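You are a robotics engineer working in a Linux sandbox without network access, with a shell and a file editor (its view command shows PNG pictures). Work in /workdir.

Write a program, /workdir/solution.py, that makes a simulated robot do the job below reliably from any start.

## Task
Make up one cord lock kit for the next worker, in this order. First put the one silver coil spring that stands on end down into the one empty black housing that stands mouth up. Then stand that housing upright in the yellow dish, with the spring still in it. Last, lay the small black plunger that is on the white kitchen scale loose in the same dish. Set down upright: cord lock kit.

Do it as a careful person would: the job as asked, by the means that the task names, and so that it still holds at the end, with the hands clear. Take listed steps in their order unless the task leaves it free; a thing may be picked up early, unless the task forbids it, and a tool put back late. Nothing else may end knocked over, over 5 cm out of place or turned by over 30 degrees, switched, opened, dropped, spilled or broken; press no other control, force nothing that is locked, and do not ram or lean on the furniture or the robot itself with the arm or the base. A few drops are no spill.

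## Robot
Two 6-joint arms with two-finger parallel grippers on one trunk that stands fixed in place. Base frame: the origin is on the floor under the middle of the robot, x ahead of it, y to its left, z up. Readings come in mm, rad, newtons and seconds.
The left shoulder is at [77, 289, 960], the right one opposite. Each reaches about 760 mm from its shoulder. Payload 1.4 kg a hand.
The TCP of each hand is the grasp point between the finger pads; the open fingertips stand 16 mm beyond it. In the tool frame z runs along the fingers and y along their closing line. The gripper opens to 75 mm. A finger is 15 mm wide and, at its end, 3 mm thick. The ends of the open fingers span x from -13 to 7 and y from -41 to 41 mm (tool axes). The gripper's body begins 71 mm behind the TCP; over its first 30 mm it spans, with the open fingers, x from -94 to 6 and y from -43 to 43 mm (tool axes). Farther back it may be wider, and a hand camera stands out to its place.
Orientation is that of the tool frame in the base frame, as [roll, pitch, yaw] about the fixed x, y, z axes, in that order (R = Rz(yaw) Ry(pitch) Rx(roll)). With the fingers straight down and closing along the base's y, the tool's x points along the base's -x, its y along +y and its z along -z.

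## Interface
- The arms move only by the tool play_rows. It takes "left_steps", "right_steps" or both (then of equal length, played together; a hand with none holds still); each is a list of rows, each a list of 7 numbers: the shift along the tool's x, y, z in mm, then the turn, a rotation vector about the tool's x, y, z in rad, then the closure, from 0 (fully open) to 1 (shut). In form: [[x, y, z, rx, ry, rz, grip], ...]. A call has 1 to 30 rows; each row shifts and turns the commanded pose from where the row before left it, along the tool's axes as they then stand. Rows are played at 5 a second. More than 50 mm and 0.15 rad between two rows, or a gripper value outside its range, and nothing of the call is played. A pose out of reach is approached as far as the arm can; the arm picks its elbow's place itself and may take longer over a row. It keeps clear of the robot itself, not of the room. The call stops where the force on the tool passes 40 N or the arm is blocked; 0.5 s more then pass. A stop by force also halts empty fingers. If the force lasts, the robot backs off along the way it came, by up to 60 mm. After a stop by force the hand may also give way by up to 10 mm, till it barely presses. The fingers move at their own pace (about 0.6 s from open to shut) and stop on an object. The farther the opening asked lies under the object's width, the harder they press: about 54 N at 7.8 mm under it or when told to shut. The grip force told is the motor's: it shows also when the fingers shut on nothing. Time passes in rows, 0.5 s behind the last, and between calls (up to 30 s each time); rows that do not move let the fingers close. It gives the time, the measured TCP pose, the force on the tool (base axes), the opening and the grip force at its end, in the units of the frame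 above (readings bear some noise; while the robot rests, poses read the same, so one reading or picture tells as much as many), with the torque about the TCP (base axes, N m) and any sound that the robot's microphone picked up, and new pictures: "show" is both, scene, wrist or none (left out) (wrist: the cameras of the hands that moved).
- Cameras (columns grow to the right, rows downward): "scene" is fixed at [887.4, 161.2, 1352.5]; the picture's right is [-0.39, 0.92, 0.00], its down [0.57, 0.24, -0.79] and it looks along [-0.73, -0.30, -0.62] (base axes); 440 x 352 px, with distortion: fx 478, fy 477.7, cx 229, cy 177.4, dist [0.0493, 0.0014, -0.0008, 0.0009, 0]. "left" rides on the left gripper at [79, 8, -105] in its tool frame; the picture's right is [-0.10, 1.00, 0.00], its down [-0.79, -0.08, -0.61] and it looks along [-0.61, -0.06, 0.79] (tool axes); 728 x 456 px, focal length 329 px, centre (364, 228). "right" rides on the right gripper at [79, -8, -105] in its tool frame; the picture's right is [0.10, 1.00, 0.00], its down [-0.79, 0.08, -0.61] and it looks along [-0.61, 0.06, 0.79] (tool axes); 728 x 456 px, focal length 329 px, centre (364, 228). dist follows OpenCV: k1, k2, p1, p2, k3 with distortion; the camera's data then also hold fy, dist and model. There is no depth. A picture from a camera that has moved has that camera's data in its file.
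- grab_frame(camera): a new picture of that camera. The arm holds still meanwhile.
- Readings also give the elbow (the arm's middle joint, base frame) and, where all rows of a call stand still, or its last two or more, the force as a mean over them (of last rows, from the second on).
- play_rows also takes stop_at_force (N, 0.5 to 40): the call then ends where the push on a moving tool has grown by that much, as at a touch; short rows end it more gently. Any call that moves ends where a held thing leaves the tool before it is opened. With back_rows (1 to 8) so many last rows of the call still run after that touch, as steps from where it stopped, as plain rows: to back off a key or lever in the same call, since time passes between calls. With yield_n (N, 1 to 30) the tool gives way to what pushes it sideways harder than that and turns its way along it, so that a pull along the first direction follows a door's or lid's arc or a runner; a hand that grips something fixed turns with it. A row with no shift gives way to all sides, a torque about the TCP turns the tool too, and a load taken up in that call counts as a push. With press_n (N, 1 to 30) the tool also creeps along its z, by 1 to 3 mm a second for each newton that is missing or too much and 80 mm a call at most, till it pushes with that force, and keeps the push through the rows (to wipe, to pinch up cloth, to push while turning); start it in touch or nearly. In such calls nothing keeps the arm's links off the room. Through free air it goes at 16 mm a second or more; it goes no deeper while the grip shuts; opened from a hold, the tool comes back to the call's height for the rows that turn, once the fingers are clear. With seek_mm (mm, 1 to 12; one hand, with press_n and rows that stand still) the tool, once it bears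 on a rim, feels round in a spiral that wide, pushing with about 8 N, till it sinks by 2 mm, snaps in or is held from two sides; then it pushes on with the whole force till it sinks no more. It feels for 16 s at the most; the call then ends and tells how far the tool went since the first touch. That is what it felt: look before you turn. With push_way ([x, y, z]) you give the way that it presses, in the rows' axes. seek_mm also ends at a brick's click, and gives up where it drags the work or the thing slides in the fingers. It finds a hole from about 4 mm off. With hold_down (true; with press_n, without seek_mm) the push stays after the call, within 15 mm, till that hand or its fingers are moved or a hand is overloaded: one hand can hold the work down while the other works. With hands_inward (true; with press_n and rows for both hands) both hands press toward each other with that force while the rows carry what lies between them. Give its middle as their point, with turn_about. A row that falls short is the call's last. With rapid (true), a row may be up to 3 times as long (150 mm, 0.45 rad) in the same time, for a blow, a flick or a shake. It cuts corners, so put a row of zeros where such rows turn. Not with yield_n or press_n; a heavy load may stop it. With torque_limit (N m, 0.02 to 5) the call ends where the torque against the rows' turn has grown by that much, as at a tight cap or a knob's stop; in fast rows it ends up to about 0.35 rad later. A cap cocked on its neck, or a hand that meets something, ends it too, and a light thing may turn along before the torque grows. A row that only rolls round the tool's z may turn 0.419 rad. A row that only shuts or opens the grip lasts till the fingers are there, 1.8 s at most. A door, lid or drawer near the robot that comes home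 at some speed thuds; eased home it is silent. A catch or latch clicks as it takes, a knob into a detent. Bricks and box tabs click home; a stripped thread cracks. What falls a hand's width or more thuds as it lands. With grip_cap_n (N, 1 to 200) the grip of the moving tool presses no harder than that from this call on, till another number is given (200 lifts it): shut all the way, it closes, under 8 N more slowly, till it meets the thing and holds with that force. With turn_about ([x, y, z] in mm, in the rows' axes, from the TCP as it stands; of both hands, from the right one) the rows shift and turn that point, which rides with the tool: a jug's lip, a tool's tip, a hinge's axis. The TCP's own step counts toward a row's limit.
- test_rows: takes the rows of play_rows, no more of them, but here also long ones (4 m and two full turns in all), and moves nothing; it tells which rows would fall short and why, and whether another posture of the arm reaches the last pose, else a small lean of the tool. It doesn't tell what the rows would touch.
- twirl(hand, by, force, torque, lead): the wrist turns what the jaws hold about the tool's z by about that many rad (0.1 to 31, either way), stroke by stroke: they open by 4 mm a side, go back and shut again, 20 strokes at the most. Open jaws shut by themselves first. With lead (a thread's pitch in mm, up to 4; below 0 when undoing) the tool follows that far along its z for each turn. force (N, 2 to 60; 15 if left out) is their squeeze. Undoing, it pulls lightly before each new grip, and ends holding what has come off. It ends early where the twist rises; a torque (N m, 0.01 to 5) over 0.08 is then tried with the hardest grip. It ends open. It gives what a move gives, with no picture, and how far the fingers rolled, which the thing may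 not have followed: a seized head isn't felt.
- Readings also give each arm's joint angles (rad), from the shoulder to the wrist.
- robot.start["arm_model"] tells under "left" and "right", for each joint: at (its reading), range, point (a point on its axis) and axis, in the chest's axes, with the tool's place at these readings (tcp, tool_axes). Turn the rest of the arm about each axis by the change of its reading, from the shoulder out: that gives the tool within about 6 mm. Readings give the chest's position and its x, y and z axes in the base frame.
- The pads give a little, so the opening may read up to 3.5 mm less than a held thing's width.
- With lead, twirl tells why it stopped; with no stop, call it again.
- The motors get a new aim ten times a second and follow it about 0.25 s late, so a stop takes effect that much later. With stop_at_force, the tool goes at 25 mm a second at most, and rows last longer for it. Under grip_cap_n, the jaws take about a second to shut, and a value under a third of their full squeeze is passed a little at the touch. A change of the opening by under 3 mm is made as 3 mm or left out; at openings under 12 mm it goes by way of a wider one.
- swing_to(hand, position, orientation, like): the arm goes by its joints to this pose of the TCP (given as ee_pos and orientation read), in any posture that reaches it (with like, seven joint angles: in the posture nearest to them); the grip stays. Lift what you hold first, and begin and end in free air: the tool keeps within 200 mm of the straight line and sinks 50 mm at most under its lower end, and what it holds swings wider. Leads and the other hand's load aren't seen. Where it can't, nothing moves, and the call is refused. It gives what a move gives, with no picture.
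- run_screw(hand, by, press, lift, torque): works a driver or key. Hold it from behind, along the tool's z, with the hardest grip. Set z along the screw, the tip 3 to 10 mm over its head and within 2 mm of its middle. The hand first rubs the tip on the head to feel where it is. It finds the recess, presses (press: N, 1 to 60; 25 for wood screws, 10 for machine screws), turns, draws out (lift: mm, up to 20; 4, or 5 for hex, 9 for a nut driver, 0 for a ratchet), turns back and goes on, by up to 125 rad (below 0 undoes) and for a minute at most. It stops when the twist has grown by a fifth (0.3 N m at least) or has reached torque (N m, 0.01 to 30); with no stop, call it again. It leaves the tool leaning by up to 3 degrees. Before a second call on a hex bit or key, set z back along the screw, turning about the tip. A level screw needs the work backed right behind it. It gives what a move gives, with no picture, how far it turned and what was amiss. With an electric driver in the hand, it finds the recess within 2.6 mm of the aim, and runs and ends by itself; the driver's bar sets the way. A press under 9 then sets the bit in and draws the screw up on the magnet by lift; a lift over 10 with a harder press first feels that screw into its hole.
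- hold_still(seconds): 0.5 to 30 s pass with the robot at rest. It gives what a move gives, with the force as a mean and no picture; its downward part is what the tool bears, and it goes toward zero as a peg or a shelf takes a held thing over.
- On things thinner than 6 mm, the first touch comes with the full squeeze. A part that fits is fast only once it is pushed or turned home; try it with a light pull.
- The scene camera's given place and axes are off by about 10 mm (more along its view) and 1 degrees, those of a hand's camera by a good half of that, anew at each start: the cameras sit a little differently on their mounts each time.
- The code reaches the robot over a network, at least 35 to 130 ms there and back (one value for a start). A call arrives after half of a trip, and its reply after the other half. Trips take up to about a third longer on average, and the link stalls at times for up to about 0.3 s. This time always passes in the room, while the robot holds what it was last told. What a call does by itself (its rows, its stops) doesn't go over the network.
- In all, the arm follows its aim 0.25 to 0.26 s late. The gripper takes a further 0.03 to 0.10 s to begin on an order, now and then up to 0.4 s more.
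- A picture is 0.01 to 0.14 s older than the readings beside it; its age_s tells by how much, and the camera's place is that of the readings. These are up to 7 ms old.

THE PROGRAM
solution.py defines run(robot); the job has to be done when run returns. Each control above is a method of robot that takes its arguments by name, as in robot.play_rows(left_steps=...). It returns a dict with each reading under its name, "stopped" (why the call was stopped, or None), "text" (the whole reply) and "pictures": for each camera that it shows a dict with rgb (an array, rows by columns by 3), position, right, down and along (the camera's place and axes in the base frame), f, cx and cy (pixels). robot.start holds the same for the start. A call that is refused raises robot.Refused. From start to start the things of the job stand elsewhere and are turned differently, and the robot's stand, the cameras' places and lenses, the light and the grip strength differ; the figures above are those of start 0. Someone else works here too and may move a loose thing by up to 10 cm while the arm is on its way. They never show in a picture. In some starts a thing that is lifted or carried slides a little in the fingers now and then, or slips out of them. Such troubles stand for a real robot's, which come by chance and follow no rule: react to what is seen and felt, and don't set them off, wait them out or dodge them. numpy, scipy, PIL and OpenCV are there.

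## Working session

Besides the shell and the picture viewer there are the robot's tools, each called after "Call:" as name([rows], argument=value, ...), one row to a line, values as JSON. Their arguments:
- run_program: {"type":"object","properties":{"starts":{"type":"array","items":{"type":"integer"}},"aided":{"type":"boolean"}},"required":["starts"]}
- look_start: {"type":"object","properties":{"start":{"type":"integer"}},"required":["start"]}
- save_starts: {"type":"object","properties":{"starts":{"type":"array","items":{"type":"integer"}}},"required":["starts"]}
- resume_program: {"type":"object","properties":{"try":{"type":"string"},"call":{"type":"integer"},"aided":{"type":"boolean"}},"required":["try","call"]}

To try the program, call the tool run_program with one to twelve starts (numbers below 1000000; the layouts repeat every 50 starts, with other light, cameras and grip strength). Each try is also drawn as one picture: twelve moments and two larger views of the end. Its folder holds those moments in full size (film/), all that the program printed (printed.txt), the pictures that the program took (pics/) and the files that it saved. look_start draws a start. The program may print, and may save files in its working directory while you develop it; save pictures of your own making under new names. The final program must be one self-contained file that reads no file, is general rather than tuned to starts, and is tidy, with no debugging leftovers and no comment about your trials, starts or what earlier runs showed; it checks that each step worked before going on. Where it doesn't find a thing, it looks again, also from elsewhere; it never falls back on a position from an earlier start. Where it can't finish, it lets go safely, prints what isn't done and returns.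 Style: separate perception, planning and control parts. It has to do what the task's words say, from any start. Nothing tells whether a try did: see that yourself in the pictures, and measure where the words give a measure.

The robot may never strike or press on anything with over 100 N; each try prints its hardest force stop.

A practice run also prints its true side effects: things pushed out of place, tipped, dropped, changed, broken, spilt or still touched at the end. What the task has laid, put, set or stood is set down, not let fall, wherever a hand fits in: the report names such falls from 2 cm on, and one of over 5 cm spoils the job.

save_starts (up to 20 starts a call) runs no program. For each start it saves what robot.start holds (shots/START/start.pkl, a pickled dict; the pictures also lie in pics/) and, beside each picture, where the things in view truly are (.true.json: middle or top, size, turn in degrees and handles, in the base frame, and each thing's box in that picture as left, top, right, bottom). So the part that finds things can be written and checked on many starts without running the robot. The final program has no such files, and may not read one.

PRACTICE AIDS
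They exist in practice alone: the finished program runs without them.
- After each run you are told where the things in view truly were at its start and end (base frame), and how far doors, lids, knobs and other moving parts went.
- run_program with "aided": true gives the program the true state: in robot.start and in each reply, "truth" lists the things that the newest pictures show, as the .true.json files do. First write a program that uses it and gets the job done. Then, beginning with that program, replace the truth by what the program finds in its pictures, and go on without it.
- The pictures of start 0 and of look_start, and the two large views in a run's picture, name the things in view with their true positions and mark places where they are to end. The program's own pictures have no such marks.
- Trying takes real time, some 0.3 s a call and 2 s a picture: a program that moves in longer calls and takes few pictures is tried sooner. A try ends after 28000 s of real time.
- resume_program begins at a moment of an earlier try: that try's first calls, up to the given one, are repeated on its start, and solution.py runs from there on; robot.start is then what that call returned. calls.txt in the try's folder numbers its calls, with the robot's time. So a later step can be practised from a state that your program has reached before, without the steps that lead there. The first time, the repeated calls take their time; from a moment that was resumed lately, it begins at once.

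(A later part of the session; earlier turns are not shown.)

```bash
cd /workdir && cat src/a_geom.py src/c_world.py src/d_plan.py
```

```text
import cv2
import numpy as np
from scipy.ndimage import map_coordinates
from scipy.spatial.transform import Rotation

UP = np.array([0.0, 0.0, 1.0])
HANDS = ("right", "left")
TIP, CAMERA = 16.0, np.array([79.0, 0.0, -105.0])


def unit(v):
    return v / np.linalg.norm(v, axis=-1, keepdims=True)


def turn(rotvec):
    return cv2.Rodrigues(np.asarray(rotvec, float))[0]


def rotvec(R):
    return Rotation.from_matrix(R).as_rotvec()


def wrap(angle, period=2 * np.pi):
    return (angle + period / 2) % period - period / 2


def heading(yaw):
    return np.array([np.cos(yaw), np.sin(yaw), 0.0])


def tool_axes(yaw, pitch=0.0):
    """Fingers down, leaning forward by pitch toward the heading yaw; they close level."""
    return turn(yaw * UP) @ turn([0, -pitch, 0]) @ np.diag([-1.0, 1.0, -1.0])


class Kinematics:
    """The six moving joints of one arm."""

    JOINTS = [0, 1, 3, 4, 5, 6]
    STRAIGHT_ELBOW = 0.24
    LINK_KG = (0.0, 1.4, 1.0, 0.45, 0.4, 0.7)

    def __init__(self, start, hand):
        model = start["arm_model"][hand]
        self.at, self.range, self.point, axis = (
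            np.array(model[key], float)[self.JOINTS] for key in ("at", "range", "point", "axis"))
        self.axis = unit(axis)
        self.tcp = np.array(model["tcp"], float)
        self.axes = Rotation.from_matrix(np.array(model["tool_axes"]).T).as_matrix()
        self.chest = np.array(start["chest position"], float)
        self.shoulder = self.chest + self.point[0]

    def chain(self, q):
        """The tool's pose, and each joint's axis and place."""
        R, t, axes, points = np.eye(3), self.chest, [], []
        for axis, point, change in zip(self.axis, self.point, q - self.at):
            axes.append(R @ axis)
            points.append(R @ point + t)
            R = R @ turn(axis * change)
            t = points[-1] - R @ point
        return R @ self.tcp + t, R @ self.axes, np.array(axes), np.array(points)

    def forward(self, q):
        return self.chain(q)[:2]

    def jacobian(self, q):
        p, _, axes, points = self.chain(q)
        return np.vstack([np.cross(axes, p - points).T, axes.T])

    def gravity(self, q):
        """Rough torque of the arm's own weight at each joint, in N m."""
        p, _, axes, points = self.chain(q)
        middles = (points + np.vstack([points[1:], p])) / 2
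        weights = -9.81e-3 * np.array(self.LINK_KG)[:, None] * UP
        return np.array([axes[j] @ np.cross(middles[j:] - points[j], weights[j:]).sum(0)
                         for j in range(6)])

    def inverse(self, p, R, q, margin=0.0, bend=0.0):
        """Joints nearest to the pose within the limits, and by how many mm they miss it."""
        low, high = self.range[:, 0] + margin, self.range[:, 1] - margin
        low[2] = self.STRAIGHT_ELBOW + bend
        weight = np.array([1, 1, 1, 150, 150, 150.0])
        q = np.clip(q, low, high)
        for _ in range(60):
            here, axes = self.forward(q)
            miss = np.r_[p - here, rotvec(R @ axes.T)] * weight
            J = self.jacobian(q) * weight[:, None]
            push = J.T @ miss
            J[:, ((q <= low) & (push < 0)) | ((q >= high) & (push > 0))] = 0
            step = np.linalg.solve(J.T @ J + 4 * np.eye(6), J.T @ miss)
            if np.abs(step).max() < 1e-6:
                break
            q = np.clip(q + step * min(1, 0.3 / np.abs(step).max()), low, high)
        return q, np.linalg.norm(miss)

    def bearing(self, p):
        """The heading from the shoulder to a point."""
        return np.arctan2(p[1] - self.shoulder[1], p[0] - self.shoulder[0])

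    def distance(self, p):
        return np.hypot(p[0] - self.shoulder[0], p[1] - self.shoulder[1])

    def posture(self, p, R, margin=0.1, bend=0.35):
        """Joints for the pose with room to spare, or None."""
        first = self.at[0] + self.axis[0, 2] * wrap(self.bearing(p) - self.bearing(self.chest + self.point[2]))
        q, miss = self.inverse(p, R, np.array([first, 0.6, 1.4, 0.8, 1.57, 0.0]), margin, bend)
        return q if miss < 0.2 and self.clears_body(p, R) else None

    def clears_body(self, p, R):
        """Whether the hand keeps off the arm's own column and the robot's stand."""
        tip, camera = p + TIP * R[:, 2], p + R @ CAMERA
        return self.distance(camera) > 100 and (tip[0] > 230 or tip[2] > 870) and (camera[0] > 207 or camera[2] > 870)


# ---------------------------------------------------------------- perception: calibration

class Thing:
    """A thing for as long as it stays in one place; level is its foot's height over the table.

    Its pose is x, y, yaw and by how much higher the table is there for the hand that has felt it.
    """

    def __init__(self, name, place, yaw, level):
        self.name, self.pose, self.level = name, np.array([place[0], place[1], yaw, 0.0]), level
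        self.seen, self.felt_by = 0, None


class World:
    """Fits the arms' errors and the things' places to all pictures together.

    An arm's errors are its joints' offsets, their sag under load, the shift and turn of the
    camera on its mount and how far bright things bleed in its pictures. Each picture also
    has the play that the joints had at that moment.
    """

    OFFSET, SAG, SHIFT, SPIN, BLEED = slice(0, 6), slice(6, 12), slice(12, 15), slice(15, 18), 18
    ARM_SPREAD = np.r_[[0.03] * 6, [1e-6, 0.002, 0.004, 0.02, 0.02, 1e-6], [5.0] * 3, [0.008] * 3, 0.5]
    PLAY_SPREAD = np.array([0.0025, 0.001, 0.001, 0.0015, 0.002, 0.002])
    TABLE, TABLE_SPREAD, TOUCH_SPREAD = 750.0, 3.0, 0.2
    PIXEL_SPREAD = {"scale": 0.25, "dish": 1.0, "spring": 0.35, "housing": 0.2, "plunger": 0.5}

    def __init__(self, start):
        self.kinematics = {hand: Kinematics(start, hand) for hand in HANDS}
        self.errors = {hand: np.zeros(19) for hand in HANDS}
        self.mounts = {}
        for hand, kinematics in self.kinematics.items():
            p, R = kinematics.forward(kinematics.at)
            camera = View(start["pictures"][hand]).camera
            self.mounts[hand] = R.T @ (camera.p - p), R.T @ camera.R
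        self.table = self.TABLE
        self.views, self.things = [], {}

    def view(self, hand, reply, play=0.0):
        """The view that a reply holds, placed by the calibration so far."""
        view, kinematics = HandView(reply["pictures"][hand], hand, reply[hand + "_width"]), self.kinematics[hand]
        R = view.camera.R @ self.mounts[hand][1].T
        read = np.array(reply[hand + "_joint angles"])[Kinematics.JOINTS]
        view.joints = kinematics.inverse(view.camera.p - R @ self.mounts[hand][0], R, read, -0.1, -0.1)[0]
        view.torque, view.play = kinematics.gravity(view.joints), np.zeros(6) + play
        self.place_view(view)
        view.mask_gripper(5 if any(v.finger_edges for v in self.views if v.hand == hand) else 20)
        return view

    def joint_errors(self, hand, torque):
        return self.errors[hand][self.OFFSET] + self.errors[hand][self.SAG] * torque

    def place_view(self, view):
        errors, (shift, axes) = self.errors[view.hand], self.mounts[view.hand]
        q = view.joints + self.joint_errors(view.hand, view.torque) + view.play
        p, R, joint_axes, joint_points = self.kinematics[view.hand].chain(q)
        shift, axes = shift + errors[self.SHIFT], turn(errors[self.SPIN]) @ axes
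        view.tool = p, R
        view.tool_camera = Camera(shift, axes, view.f, view.centre)
        view.camera = Camera(p + R @ shift, R @ axes, view.f, view.centre)
        return joint_axes, joint_points

    def place(self, thing):
        return np.r_[thing.pose[:2], self.table + thing.level + thing.pose[3]]

    def support(self, place):
        """The name of what a small thing at a place rests on, and that one's height over the table."""
        dish, scale = self.things.get("dish"), self.things.get("scale")
        if dish and np.linalg.norm(place[:2] - dish.pose[:2]) < DISH_RADIUS - 12:
            return "dish", DISH_FLOOR
        if scale and (np.abs((place[:2] - scale.pose[:2]) @ turn(scale.pose[2] * UP)[:2, :2]) < np.array(SCALE_SIZE) / 2).all():
            return "scale", SCALE_TOP
        return "table", 0.0

    def off_scale(self, place):
        return self.support(place)[0] != "scale"

    def dark_things(self):
        """Places of what could be taken for the plunger: the housing, and the key in any corner of the scale."""
        scale = self.things["scale"]
        places = list(self.place(scale) + plate(*2 * np.array(SCALE_KEY), SCALE_TOP)[::6] @ turn(scale.pose[2] * UP).T)
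        if "housing" in self.things:
            places += [self.place(self.things["housing"]) + z * UP for z in (4, 12, 20)]
        return places

    def expect(self, name, place, yaw=0.0):
        """Take a thing to be at a place where it has not been seen yet."""
        last = self.things.get(name)
        thing = self.things[name] = Thing(name, place, yaw, 0.0 if name in ("scale", "dish") else self.support(place)[1])
        if last and last.felt_by and np.linalg.norm(place[:2] - last.pose[:2]) < 20:
            thing.pose[3], thing.felt_by = last.pose[3], last.felt_by

    def note(self, view, name, edges):
        """Take in a sighting. One that is too far from the last place to be an error starts a new place."""
        if name in self.things and self.things[name].felt_by not in (None, view.hand):
            del self.things[name]
        thing, sight = self.things.get(name), view.camera.p - edges.place
        tolerance = (4 + 0.03 * np.linalg.norm(sight)) / max(unit(sight)[2], 0.5)
        if name == "scale" and thing.seen < 2:
            tolerance = 80
        if (thing is None or not thing.seen or np.linalg.norm(edges.place[:2] - thing.pose[:2]) > tolerance
                or name not in ("spring", "dish") and abs(wrap(edges.yaw - thing.pose[2], np.pi)) > 0.25):
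            self.expect(name, edges.place, edges.yaw)
            thing = self.things[name]
        if name in ("spring", "dish"):
            edges.points = edges.points @ turn(edges.yaw * UP).T
            thing.pose[2] = 0.0
        elif abs(wrap(edges.yaw - thing.pose[2])) > np.pi / 2:
            edges.points = edges.points * [-1, -1, 1]
        thing.seen += 1
        view.sightings.append((thing, edges))

    def equations(self, view, columns, size):
        """The view's weighted pixel errors, and their slopes by the unknowns and by its play."""
        joint_axes, joint_points = self.place_view(view)
        arm, bleed = columns[view.hand], self.errors[view.hand][self.BLEED]
        errors, slopes = [], []
        for thing, edges in [(None, edges) for edges in view.finger_edges] + view.sightings:
            J = np.zeros((len(edges.points), size + 6))
            own = J[:, arm:arm + 19]
            if thing is None:
                camera, R, X, spread = view.tool_camera, np.eye(3), edges.points, 0.15
            else:
                camera, R, spread = view.camera, view.tool[1], self.PIXEL_SPREAD[thing.name] * edges.roughness
                arms = edges.points @ turn(thing.pose[2] * UP).T
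                X = self.place(thing) + arms
            error = ((camera.project(X) - edges.seen) * edges.normals).sum(1)
            slope = camera.slope(X, edges.normals)
            own[:, self.SHIFT] = -slope @ R
            own[:, self.SPIN] = -np.cross(X - camera.p, slope) @ R
            if thing is not None:
                by_joint = -np.einsum("njk,nk->nj", np.cross(joint_axes, X[:, None] - joint_points), slope)
                own[:, self.OFFSET], own[:, self.SAG], J[:, size:] = by_joint, by_joint * view.torque, by_joint
                J[:, 0] = J[:, columns[thing] + 3] = slope[:, 2]
                J[:, columns[thing]:columns[thing] + 2] = slope[:, :2]
                if thing.name not in ("spring", "dish"):
                    J[:, columns[thing] + 2] = np.cross(arms, slope)[:, 2]
            if thing is None or thing.name == "scale":
                own[:, self.BLEED] = -1 if thing is None else 1
                error = error + bleed * own[:, self.BLEED]
            elif thing.name != "dish":
                error, J = error - error.mean(), J - J.mean(0)
            weight = 1 / (spread * np.sqrt(len(error) / 4)) / np.sqrt(1 + np.mean(error ** 2) / (4 * spread + 1) ** 2)
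            errors.append(error * weight)
            slopes.append(J * weight)
        if view.bears_beside:
            tip, J = lowest_tip(*view.tool, view.opening), np.zeros((1, size + 6))
            own, by_joint = J[:, arm:arm + 19], np.cross(joint_axes, tip - joint_points)[:, 2]
            own[:, self.OFFSET], own[:, self.SAG], J[:, size:] = by_joint, by_joint * view.torque, by_joint
            J[:, 0] = J[:, columns[view.bears_beside] + 3] = -1
            errors.append([(tip - self.place(view.bears_beside))[2] / self.TOUCH_SPREAD])
            slopes.append(J / self.TOUCH_SPREAD)
        return np.concatenate(errors), np.vstack(slopes)

    def adjust(self, view, rounds=3):
        """Add a view and fit everything anew."""
        if view.sightings or view.finger_edges or view.bears_beside:
            self.views.append(view)
        for earlier in self.views[:-1]:
            earlier.rgb = earlier.grey = earlier.clear = None
        things = list({thing: None for v in self.views for thing, _ in v.sightings})
        columns = {hand: 1 + 19 * k for k, hand in enumerate(HANDS)}
        columns.update({thing: 39 + 4 * k for k, thing in enumerate(things)})
        size = 39 + 4 * len(things)
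        felt = [v.bears_beside for v in self.views]
        spreads = [[1e3, 1e3, 3, 10 if thing in felt else 1e-3] for thing in things]
        firmness = 1 / np.concatenate([[self.TABLE_SPREAD], self.ARM_SPREAD, self.ARM_SPREAD, *spreads]) ** 2
        for _ in range(rounds):
            now = np.concatenate([[self.table - self.TABLE], *self.errors.values(), np.zeros(size - 39)])
            H, g, plays = np.diag(firmness), firmness * now, []
            for v in self.views:
                error, J = self.equations(v, columns, size)
                shared, own = J[:, :size], J[:, size:]
                inverse = np.linalg.inv(own.T @ own + np.diag(self.PLAY_SPREAD ** -2))
                link, pull = shared.T @ own, own.T @ error + v.play / self.PLAY_SPREAD ** 2
                H += shared.T @ shared - link @ inverse @ link.T
                g += shared.T @ error - link @ inverse @ pull
                plays.append((inverse, link, pull))
            step = -np.linalg.solve(H, g)
            self.table += step[0]
            for hand in HANDS:
                self.errors[hand] += step[columns[hand]:columns[hand] + 19]
            for thing in things:
                thing.pose += step[columns[thing]:columns[thing] + 4]
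            for v, (inverse, link, pull) in zip(self.views, plays):
                v.play -= inverse @ (pull + link.T @ step)
        self.place_view(view)


# ---------------------------------------------------------------- planning

class Trouble(Exception):
    """A step that could not be done."""


CARRY_HEIGHT, OVER_RIM, OVER_ALL = 45.0, 54.0, 215.0
UPRIGHT_REACH, LONGEST_PULL, SPRING_HOLD = 450.0, 41.0, 9.5
PITCHES = np.radians(np.arange(0, 49, 3))
WIDTHS = {"spring": 5.0, "housing": 11.0, "plunger": 10.0}
SPRING_WAYS = [(swing, 18.0) for swing in np.radians([0, 25, -25, 50, -50, 75, -75, 100, -100])]
HOUSING_WAYS, MOUTH_WAYS = [(0.0, 25.0)], [(np.pi / 2, 26.0)]
PLUNGER_WAYS = [(0.0, 23.0)], [(0.96, 31.0), (-0.96, 31.0), (np.pi / 2, 33.0)]


def box(x, y, z):
    return np.array(np.meshgrid(x, y, z)).reshape(3, -1).T


def hand_points(opening):
    """Points on the fingers, the gripper's body and the camera, in the tool frame."""
    depths = np.array([16, 11, 6, 1, -4, -12, -20, -32, -45, -68])
    thick = np.interp(-depths, [-16, 4, 45, 68], [3, 6.5, 27, 31])
    back = np.interp(-depths, [-16, 4, 68], [-5, -23, -70])
    one = np.vstack([np.c_[6 + (back - 6) * k, thick * j, depths] for k, j in ((0, 0), (0, 1), (0.5, 0.8), (1, 0), (1, 0.5))])
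    return np.vstack([finger(one, -1, opening), finger(one, 1, opening),
                      box([6, -44, -94], [-43, 0, 43], [-71, -101]), CAMERA + box([-12, 12], [-22, 0, 22], [-14, 8])])


def clearance(world, points, names):
    """How near the points come to these things, in mm."""
    nearest = 100.0
    for thing in (world.things[name] for name in names if name in world.things):
        x, y, z = ((points - world.place(thing)) @ turn(thing.pose[2] * UP)).T
        if thing.name == "dish":
            radius = np.hypot(x, y)
            inner = ((z - DISH_FLOOR) * 23 - (radius - 32) * 30) / np.hypot(23, 30)
            gap = np.where((radius < 55) & (z < DISH_RIM), inner,
                           np.hypot(np.maximum(np.abs(radius - 57.5) - 2.5, 0), np.maximum(z - DISH_RIM, 0)))
        else:
            half, top = {"scale": (np.array(SCALE_SIZE) / 2, SCALE_TOP), "spring": ((3, 3), SPRING_LENGTH),
                         "housing": ((9.5, 6), HOUSING_TOP), "plunger": ((10, 6), PLUNGER_HEIGHT)}[thing.name]
            gap = np.linalg.norm(np.maximum([np.abs(x) - half[0], np.abs(y) - half[1], z - top], 0), axis=0)
        nearest = min(nearest, gap.min())
    return nearest


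class Grasp:
    """A hand's hold on a thing: the hand's axes, and the place of the thing's foot in the tool frame."""

    def __init__(self, hand, name, yaw, pitch, opening):
        self.hand, self.name, self.yaw, self.pitch, self.opening = hand, name, yaw, pitch, opening
        lean = np.sin(pitch)
        point, height = {
            "spring": ([0.5 + 5 * lean, 0.0, TIP], SPRING_HOLD + (5.5 - 5 * lean) * lean),
            "housing": ([0.0, 0.0, 9.0], 16.0),
            "plunger": ([0.5 + 4 * lean, 0.0, 13.5], 0.6 + 2.5 * np.cos(pitch) + (5.5 - 4 * lean) * lean),
        }[name]
        self.axes = self.turned(yaw)
        self.foot = point - height * self.axes[2]

    def turned(self, yaw):
        return tool_axes(yaw, self.pitch)

    def pose(self, foot, R=None):
        R = self.axes if R is None else R
        return foot - R @ self.foot, R

    def room(self, world, foot, R=None, names=None, opening=None):
        """The hand's clearance from the other things with the held one's foot at a place."""
        p, R = self.pose(foot, R)
        names = names or set(world.things) - {self.name, world.support(foot)[0]}
        return clearance(world, p + hand_points(opening or self.opening) @ R.T, names)

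    def reaches(self, world, foot, R=None):
        p, R = self.pose(foot, R)
        lift = max(world.table + CARRY_HEIGHT + 5 - foot[2], 30)
        bend = np.interp(np.arccos(min(-R[2, 2], 1)), PITCHES[[-5, -1]], [0.6, 0.35])
        return all(world.kinematics[self.hand].posture(p + z * UP, R, bend=bend) is not None for z in (0.0, lift))


def facing(yaw, bearing):
    """The two headings along an axis, the one nearer to the bearing first."""
    near = bearing + wrap(yaw - bearing, np.pi)
    return near, near - np.sign(near - bearing) * np.pi


def nearest_hands(world, *places):
    return sorted(HANDS, key=lambda hand: max(world.kinematics[hand].distance(p) for p in places))


def look_pose(world, hand, target, distance, swing=0.0, pitch=0.0, roll=0.0, lead=0.0, least_height=50.0):
    """A pose from which the camera sees target about that far beyond the fingertips.

    With lead (rad) the target shows that far clear of the fingers.
    """
    kinematics = world.kinematics[hand]
    camera = world.mounts[hand][0] + world.errors[hand][World.SHIFT]
    sight = turn([0, lead, 0]) @ unit(np.array([6.0, 0, TIP]) - camera)
    for more in np.radians(np.arange(0, 61, 4)):
        for farther in (0, 40, 80):
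            for yaw in kinematics.bearing(target) + swing * np.array([1, 0.5]):
                R = tool_axes(yaw, pitch + more) @ turn([roll, 0, 0])
                p = target - R @ (camera + sight * (141 + distance + farther))
                low = (p + hand_points(75) @ R.T)[:, 2].min()
                if pitch + more < 0.8 and low > world.table + least_height and kinematics.posture(p, R) is not None:
                    return p, R
    return None


def holds(world, hands, name, ways, least_room=3.0):
    """The holds on a thing that are in reach and clear of the others, the steepest first.

    Each way is a turn from the thing's own axis and the opening that it needs.
    """
    thing = world.things[name]
    foot = world.place(thing)
    for pitch in PITCHES:
        for hand in hands:
            bearing = world.kinematics[hand].bearing(foot)
            for swing, opening in ways:
                for yaw in [bearing + swing] if name == "spring" else facing(thing.pose[2] + swing, bearing):
                    grasp = Grasp(hand, name, yaw, pitch, opening)
                    room = min(grasp.room(world, foot, opening=width) for width in (opening, WIDTHS[name]))
                    if abs(yaw - bearing) < 1.9 and room > least_room and grasp.reaches(world, foot):
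                        yield grasp


def off_line(world, hand):
    """By how much the housing's long side is turned from the line to that hand's shoulder."""
    housing = world.things["housing"]
    return wrap(housing.pose[2] - world.kinematics[hand].bearing(housing.pose), np.pi)


def work_spots(world, hand):
    """Places round the housing, nearest first, where that hand has room to work with its fingers straight down."""
    spots = world.place(world.things["housing"]) + np.vstack([ring(radius, 0, 24) for radius in range(30, 256, 15)])
    return [spot for spot in spots if spot[0] > 300 and 300 < world.kinematics[hand].distance(spot) < UPRIGHT_REACH - 20
            and clearance(world, spot[None], ["spring", "scale", "dish"]) > 45]


def plan_turn(world, hand, spot):
    """A hold with which the housing can be stood on a spot in line with that hand's arm, and the hand's axes there."""
    for holder in sorted(HANDS, key=lambda other: other != hand):
        for grasp in holds(world, [holder], "housing", HOUSING_WAYS):
            yaw = facing(world.kinematics[hand].bearing(spot), world.kinematics[holder].bearing(spot))[0]
            if all(grasp.room(world, spot, R) > 2 and grasp.reaches(world, spot, R)
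                   for R in map(grasp.turned, np.linspace(yaw, grasp.yaw, 4))):
                return grasp, grasp.turned(yaw)
    return None


def plan_spring(world, hand):
    """A hold on the spring that also reaches the housing's mouth."""
    mouth = world.place(world.things["housing"]) + HOUSING_TOP * UP
    for least_room in (6.0, 1.5):
        for grasp in holds(world, [hand], "spring", SPRING_WAYS, least_room):
            if grasp.reaches(world, mouth - 10 * UP, grasp.turned(world.kinematics[hand].bearing(mouth))):
                return grasp
    return None


def along_housing(world, hand):
    """The heading of the housing's long side that points away from that hand's shoulder."""
    return world.kinematics[hand].bearing(world.things["housing"].pose) + off_line(world, hand)


def dish_floor(world):
    return world.place(world.things["dish"]) + DISH_FLOOR * UP


def housing_spot(world, grasp):
    """Where in the dish the housing is stood, to one side, and the hand's axes there."""
    bearing = world.kinematics[grasp.hand].bearing(dish_floor(world))
    return dish_floor(world) + turn(bearing * UP) @ [-4 - 14 * np.sin(grasp.pitch), -14.0, 0], grasp.turned(bearing)


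def serves_dish(world, hand, pitch):
    grasp = Grasp(hand, "housing", 0.0, pitch, 0.0)
    return grasp.reaches(world, *housing_spot(world, grasp))


def plan_housing(world, hands):
    """A hold on the housing with which it can be stood in the dish."""
    return next((grasp for grasp in holds(world, hands, "housing", HOUSING_WAYS)
                 if grasp.reaches(world, *housing_spot(world, grasp))), None)


def plunger_spot(world, grasp):
    """The place in the dish, farthest from all, where a held plunger is laid and the hand's axes there, or None."""
    floor = dish_floor(world)
    bearing, opening = world.kinematics[grasp.hand].bearing(floor), grasp.opening - 6
    pitches = [pitch for pitch in PITCHES[PITCHES >= grasp.pitch]
               if grasp.reaches(world, floor - 22 * heading(bearing), tool_axes(bearing, pitch))]
    for lift in (1.0, 8.0):
        for pitch in pitches[:5]:
            height, options = lift + PLUNGER_LENGTH / 2 * np.sin(pitch - grasp.pitch), []
            for spot in floor + np.vstack([ring(radius, height, count) for radius, count in ((22, 24), (18, 16), (14, 8))]):
                for swing in np.radians([0, 20, -20]):
                    R = tool_axes(bearing + swing, pitch)
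                    room = min(grasp.room(world, spot, R, ["housing"], opening) - 3,
                               grasp.room(world, spot + 3 * UP, R, ["dish", "scale"], opening) + 2,
                               clearance(world, spot + ring(10.0, 3, 12), ["housing"]) - 3)
                    options.append((room - abs(swing), spot, R))
            for room, spot, R in sorted(options, key=lambda option: -option[0]):
                if room > (5 if lift < 2 and pitch < pitches[:5][-1] else 2) and grasp.reaches(world, spot, R):
                    return spot, R
    return None


def plan_plunger(world):
    """A hold on the plunger with which it can be laid in the dish: across its width where that can be."""
    for ways in PLUNGER_WAYS:
        for hand in nearest_hands(world, dish_floor(world)):
            grasp = next(holds(world, [hand], "plunger", ways), None)
            if grasp and plunger_spot(world, grasp):
                return grasp
    return None


def plan_pull(world, longest):
    """A hand, its pose astride the dish's near rim, and a short pull that brings the dish nearer."""
    dish = world.place(world.things["dish"])
    body = dish + np.vstack([SHAPES["dish"], ring(54.0, SCALE_TOP)])
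    others, options = set(world.things) - {"dish"}, []
    for hand in HANDS:
        kinematics = world.kinematics[hand]
        bearing = kinematics.bearing(dish)
        toward_scale = np.sign(np.cross(heading(bearing), world.place(world.things["scale"]) - dish)[2])
        for pitch in PITCHES:
            R = tool_axes(bearing, pitch) @ turn([0, 0, -toward_scale * np.pi / 2])
            p = dish + DISH_RIM * UP - (DISH_RADIUS - 2) * heading(bearing) - 6 * R[:, 2]
            if kinematics.posture(p, R) is None or clearance(world, p + hand_points(30) @ R.T, others) < 4:
                continue
            for way in bearing + np.radians(np.arange(120, 241, 15)):
                for length in longest * np.array([1, 0.75, 0.5]):
                    if min(clearance(world, body + k * length * heading(way), others) for k in (0.5, 1)) > 5:
                        options.append((kinematics.distance(dish + length * heading(way)), hand, p, R, length * heading(way)))
            break
    return min(options, key=lambda option: option[0])[1:] if options else None
```

```bash
cd /workdir && sed -n '/def hover/,/def seat_spring/p' runs/030_start100/solution.py; grep -n -A14 "def sink" runs/030_start100/solution.py; echo ------; sed -n '/def hover/,/def seat_spring/p' runs/034_start111/solution.py; grep -n -A22 "def sink" runs/034_start111/solution.py; for r in 029 030; do for d in runs/${r}_*; do echo "== $d"; grep -E "\] sink" $d/dbg.txt | cut -c1-100 | tr -s ' ' | tr '\n' ';' | cut -c1-600; echo; done; done
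```

```text
    def hover(self, arm, R):
        """Bring the held spring to rest right over the mouth; tells whether it got there."""
        housing = self.world.things["housing"]
        seen = housing.seen
        arm.carry(self.place("housing") + (HOUSING_TOP + 12) * UP, R, 4, settle=True)
        for slack in np.linspace(1, 2, 12):
            along, across, height = self.aim_spring(arm)
            if not 3.5 < height < 8.5 or abs(along) > 1.2 * slack or abs(across) > 1.5:
                arm.carry(self.place("housing") + (HOUSING_TOP + 6) * UP, R, 4, settle=True)
            elif abs(across) > 0.2 * slack:
                arm.sidestep(across)
            else:
                return self.world.things["housing"] is housing and housing.seen > seen
        return False

    def sink(self, arm, depth, settle=False):
        """Take the held spring's foot to a depth in the middle of the mouth; gives how far off and how deep it got."""
        along, _, height = self.spring_offset(arm)
        arm.shift(-along * heading(arm.kinematics.bearing(arm.foot())) - (height + depth) * UP, 2.0,
                  settle=settle, joints=arm.IN_PLANE)
        along, _, height = self.spring_offset(arm)
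        dbg("sink", depth, settle, along, -height); arm.look(); tru(arm)  #DBG
        return abs(along), -height

    def insert(self, arm, R):
        """Lower the held spring into the mouth and let go of it over the bore; tells whether it got there."""
        if self.hover(arm, R):
            off, depth = self.sink(arm, 4.5)
            if off < 1.9 and 1.6 < depth < 2.8:
                off, depth = self.sink(arm, 5.5)
            for slack in np.linspace(0.5, 1.3, 6) if off < 1.9 and depth > 2.8 else ():
                if off < slack and 3.5 < depth < 7.7:
                    arm.open(15)
                    arm.look(); tru(arm)  #DBG
                    arm.shift(30 * UP, 8)
                    return True
                off, depth = self.sink(arm, 5.8, settle=True)
        arm.shift((12 - self.spring_offset(arm)[2]) * UP, 3, joints=arm.IN_PLANE)
        return False

    def seat_spring(self, hand):
1695:    def sink(self, arm, depth, settle=False):
1696-        """Take the held spring's foot to a depth in the middle of the mouth; gives how far off and how deep it got."""
1697-        along, _, height = self.spring_offset(arm)
1698-        arm.shift(-along * heading(arm.kinematics.bearing(arm.foot())) - (height + depth) * UP, 2.0,
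1699-                  settle=settle, joints=arm.IN_PLANE)
1700-        along, _, height = self.spring_offset(arm)
1701-        dbg("sink", depth, settle, along, -height); arm.look(); tru(arm)  #DBG
1702-        return abs(along), -height
1703-
1704-    def insert(self, arm, R):
1705-        """Lower the held spring into the mouth and let go of it over the bore; tells whether it got there."""
1706-        if self.hover(arm, R):
1707-            off, depth = self.sink(arm, 4.5)
1708-            if off < 1.9 and 1.6 < depth < 2.8:
1709-                off, depth = self.sink(arm, 5.5)
------
    def hover(self, arm, R, aside):
        """Bring the held spring to rest over the mouth, so many mm aside of its middle; tells whether it got there."""
        housing = self.world.things["housing"]
        seen = housing.seen
        arm.carry(self.place("housing") + (HOUSING_TOP + 12) * UP, R, 4, settle=True)
        for slack in np.linspace(1, 2, 12):
            along, across, height = self.aim_spring(arm)
            if not 4.5 < height < 8.5 or abs(along) > 1.2 * slack or abs(across - aside) > 1.5:
                arm.carry(self.place("housing") + (HOUSING_TOP + 6.5) * UP, R, 4, settle=True)
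            elif abs(across - aside) > 0.2 * slack:
                arm.sidestep(across - aside)
            else:
                return self.world.things["housing"] is housing and housing.seen > seen
        return False

    def sink(self, arm, depth, drift=0.0, settle=False):
        """Take the held spring's foot to a depth in the mouth, against a drift along it; gives its offset and depth."""
        along, _, height = self.spring_offset(arm)
        arm.shift(-(along + drift) * heading(arm.kinematics.bearing(arm.foot())) - (height + depth) * UP, 2.0,
                  settle=settle, joints=arm.IN_PLANE)
        along, _, height = self.spring_offset(arm)
        dbg("sink", depth, settle, along, -height); depth > 0 and arm.look(); tru(arm)  #DBG
        return along, -height

    def insert(self, arm):
        """Lower the held spring into the mouth and let go of it over the bore; tells whether it got there.

        The first leg stays in the air and shows how the arm drifts on its way down.
        """
        along, depth = self.sink(arm, 4.5, 0.7 * self.sink(arm, -2.5)[0])
        if abs(along) > 2.2 or depth < (3.0 if abs(along) < 1 else 3.5):
            return False
        for slack in np.linspace(0.5, 1.3, 6):
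            if abs(along) < slack and 3.5 < depth < 7.7:
                arm.open(15)
                arm.look(); tru(arm)  #DBG
                arm.shift(30 * UP, 8)
                return True
            along, depth = self.sink(arm, 5.8, settle=True)
        return False

    def seat_spring(self, hand):
1701:    def sink(self, arm, depth, drift=0.0, settle=False):
1702-        """Take the held spring's foot to a depth in the mouth, against a drift along it; gives its offset and depth."""
1703-        along, _, height = self.spring_offset(arm)
1704-        arm.shift(-(along + drift) * heading(arm.kinematics.bearing(arm.foot())) - (height + depth) * UP, 2.0,
1705-                  settle=settle, joints=arm.IN_PLANE)
1706-        along, _, height = self.spring_offset(arm)
1707-        dbg("sink", depth, settle, along, -height); depth > 0 and arm.look(); tru(arm)  #DBG
1708-        return along, -height
1709-
1710-    def insert(self, arm):
1711-        """Lower the held spring into the mouth and let go of it over the bore; tells whether it got there.
1712-
1713-        The first leg stays in the air and shows how the arm drifts on its way down.
1714-        """
1715-        along, depth = self.sink(arm, 4.5, 0.7 * self.sink(arm, -2.5)[0])
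1716-        if abs(along) > 2.2 or depth < (3.0 if abs(along) < 1 else 3.5):
1717-            return False
1718-        for slack in np.linspace(0.5, 1.3, 6):
1719-            if abs(along) < slack and 3.5 < depth < 7.7:
1720-                arm.open(15)
1721-                arm.look(); tru(arm)  #DBG
1722-                arm.shift(30 * UP, 8)
1723-                return True
== runs/029_start116
[118] sink 4.50 False -1.59 4.61;[120] sink 5.80 True -1.07 7.36;[122] sink 5.80 True 0.54 5.93;

== runs/029_start120
[99] sink 4.50 False 0.62 4.19;[101] sink 5.80 True -1.10 5.80;[103] sink 5.80 True 0.37 5.77;

== runs/029_start121
[99] sink 4.50 False -0.28 5.06;

== runs/029_start124
[100] sink 4.50 False -1.32 2.71;[102] sink 5.50 False 1.58 2.43;[111] sink 4.50 False 1.23 3.05;[113] sink 5.80 True 1.10 5.82;[115] sink 5.80 True -0.30 6.53;

== runs/029_start126
[133] sink 4.50 False -1.42 4.57;[135] sink 5.80 True 1.14 5.38;[137] sink 5.80 True 0.24 6.50;

== runs/029_start128
[116] sink 4.50 False -0.69 4.17;[118] sink 5.80 True -0.96 7.23;[120] sink 5.80 True -1.09 6.14;[122] sink 5.80 True -0.38 5.04;

== runs/029_start129
[115] sink 4.50 False 0.46 3.55;

== runs/029_start130
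[103] sink 4.50 False 0.15 2.52;[105] sink 5.50 False 0.02 3.86;

== runs/030_start100
[101] sink 4.50 False 0.50 4.35;[103] sink 5.80 True -0.21 5.81;

== runs/030_start102
[103] sink 4.50 False 0.18 3.86;

== runs/030_start103
[106] sink 4.50 False 1.85 1.55;[117] sink 4.50 False 1.70 3.29;[119] sink 5.80 True 0.49 5.98;

== runs/030_start104
[95] sink 4.50 False -1.08 3.78;[97] sink 5.80 True -0.05 5.98;

== runs/030_start131
[110] sink 4.50 False -0.42 3.44;[112] sink 5.80 True -0.60 5.89;

== runs/030_start132
[99] sink 4.50 False -1.14 4.45;[101] sink 5.80 True -0.91 6.36;[103] sink 5.80 True 0.41 5.05;

== runs/030_start133

== runs/030_start134
[101] sink 4.50 False -1.59 1.72;[103] sink 5.50 False -2.17 4.81;[112] sink 4.50 False -0.75 4.39;[114] sink 5.80 True 0.00 4.03;
```

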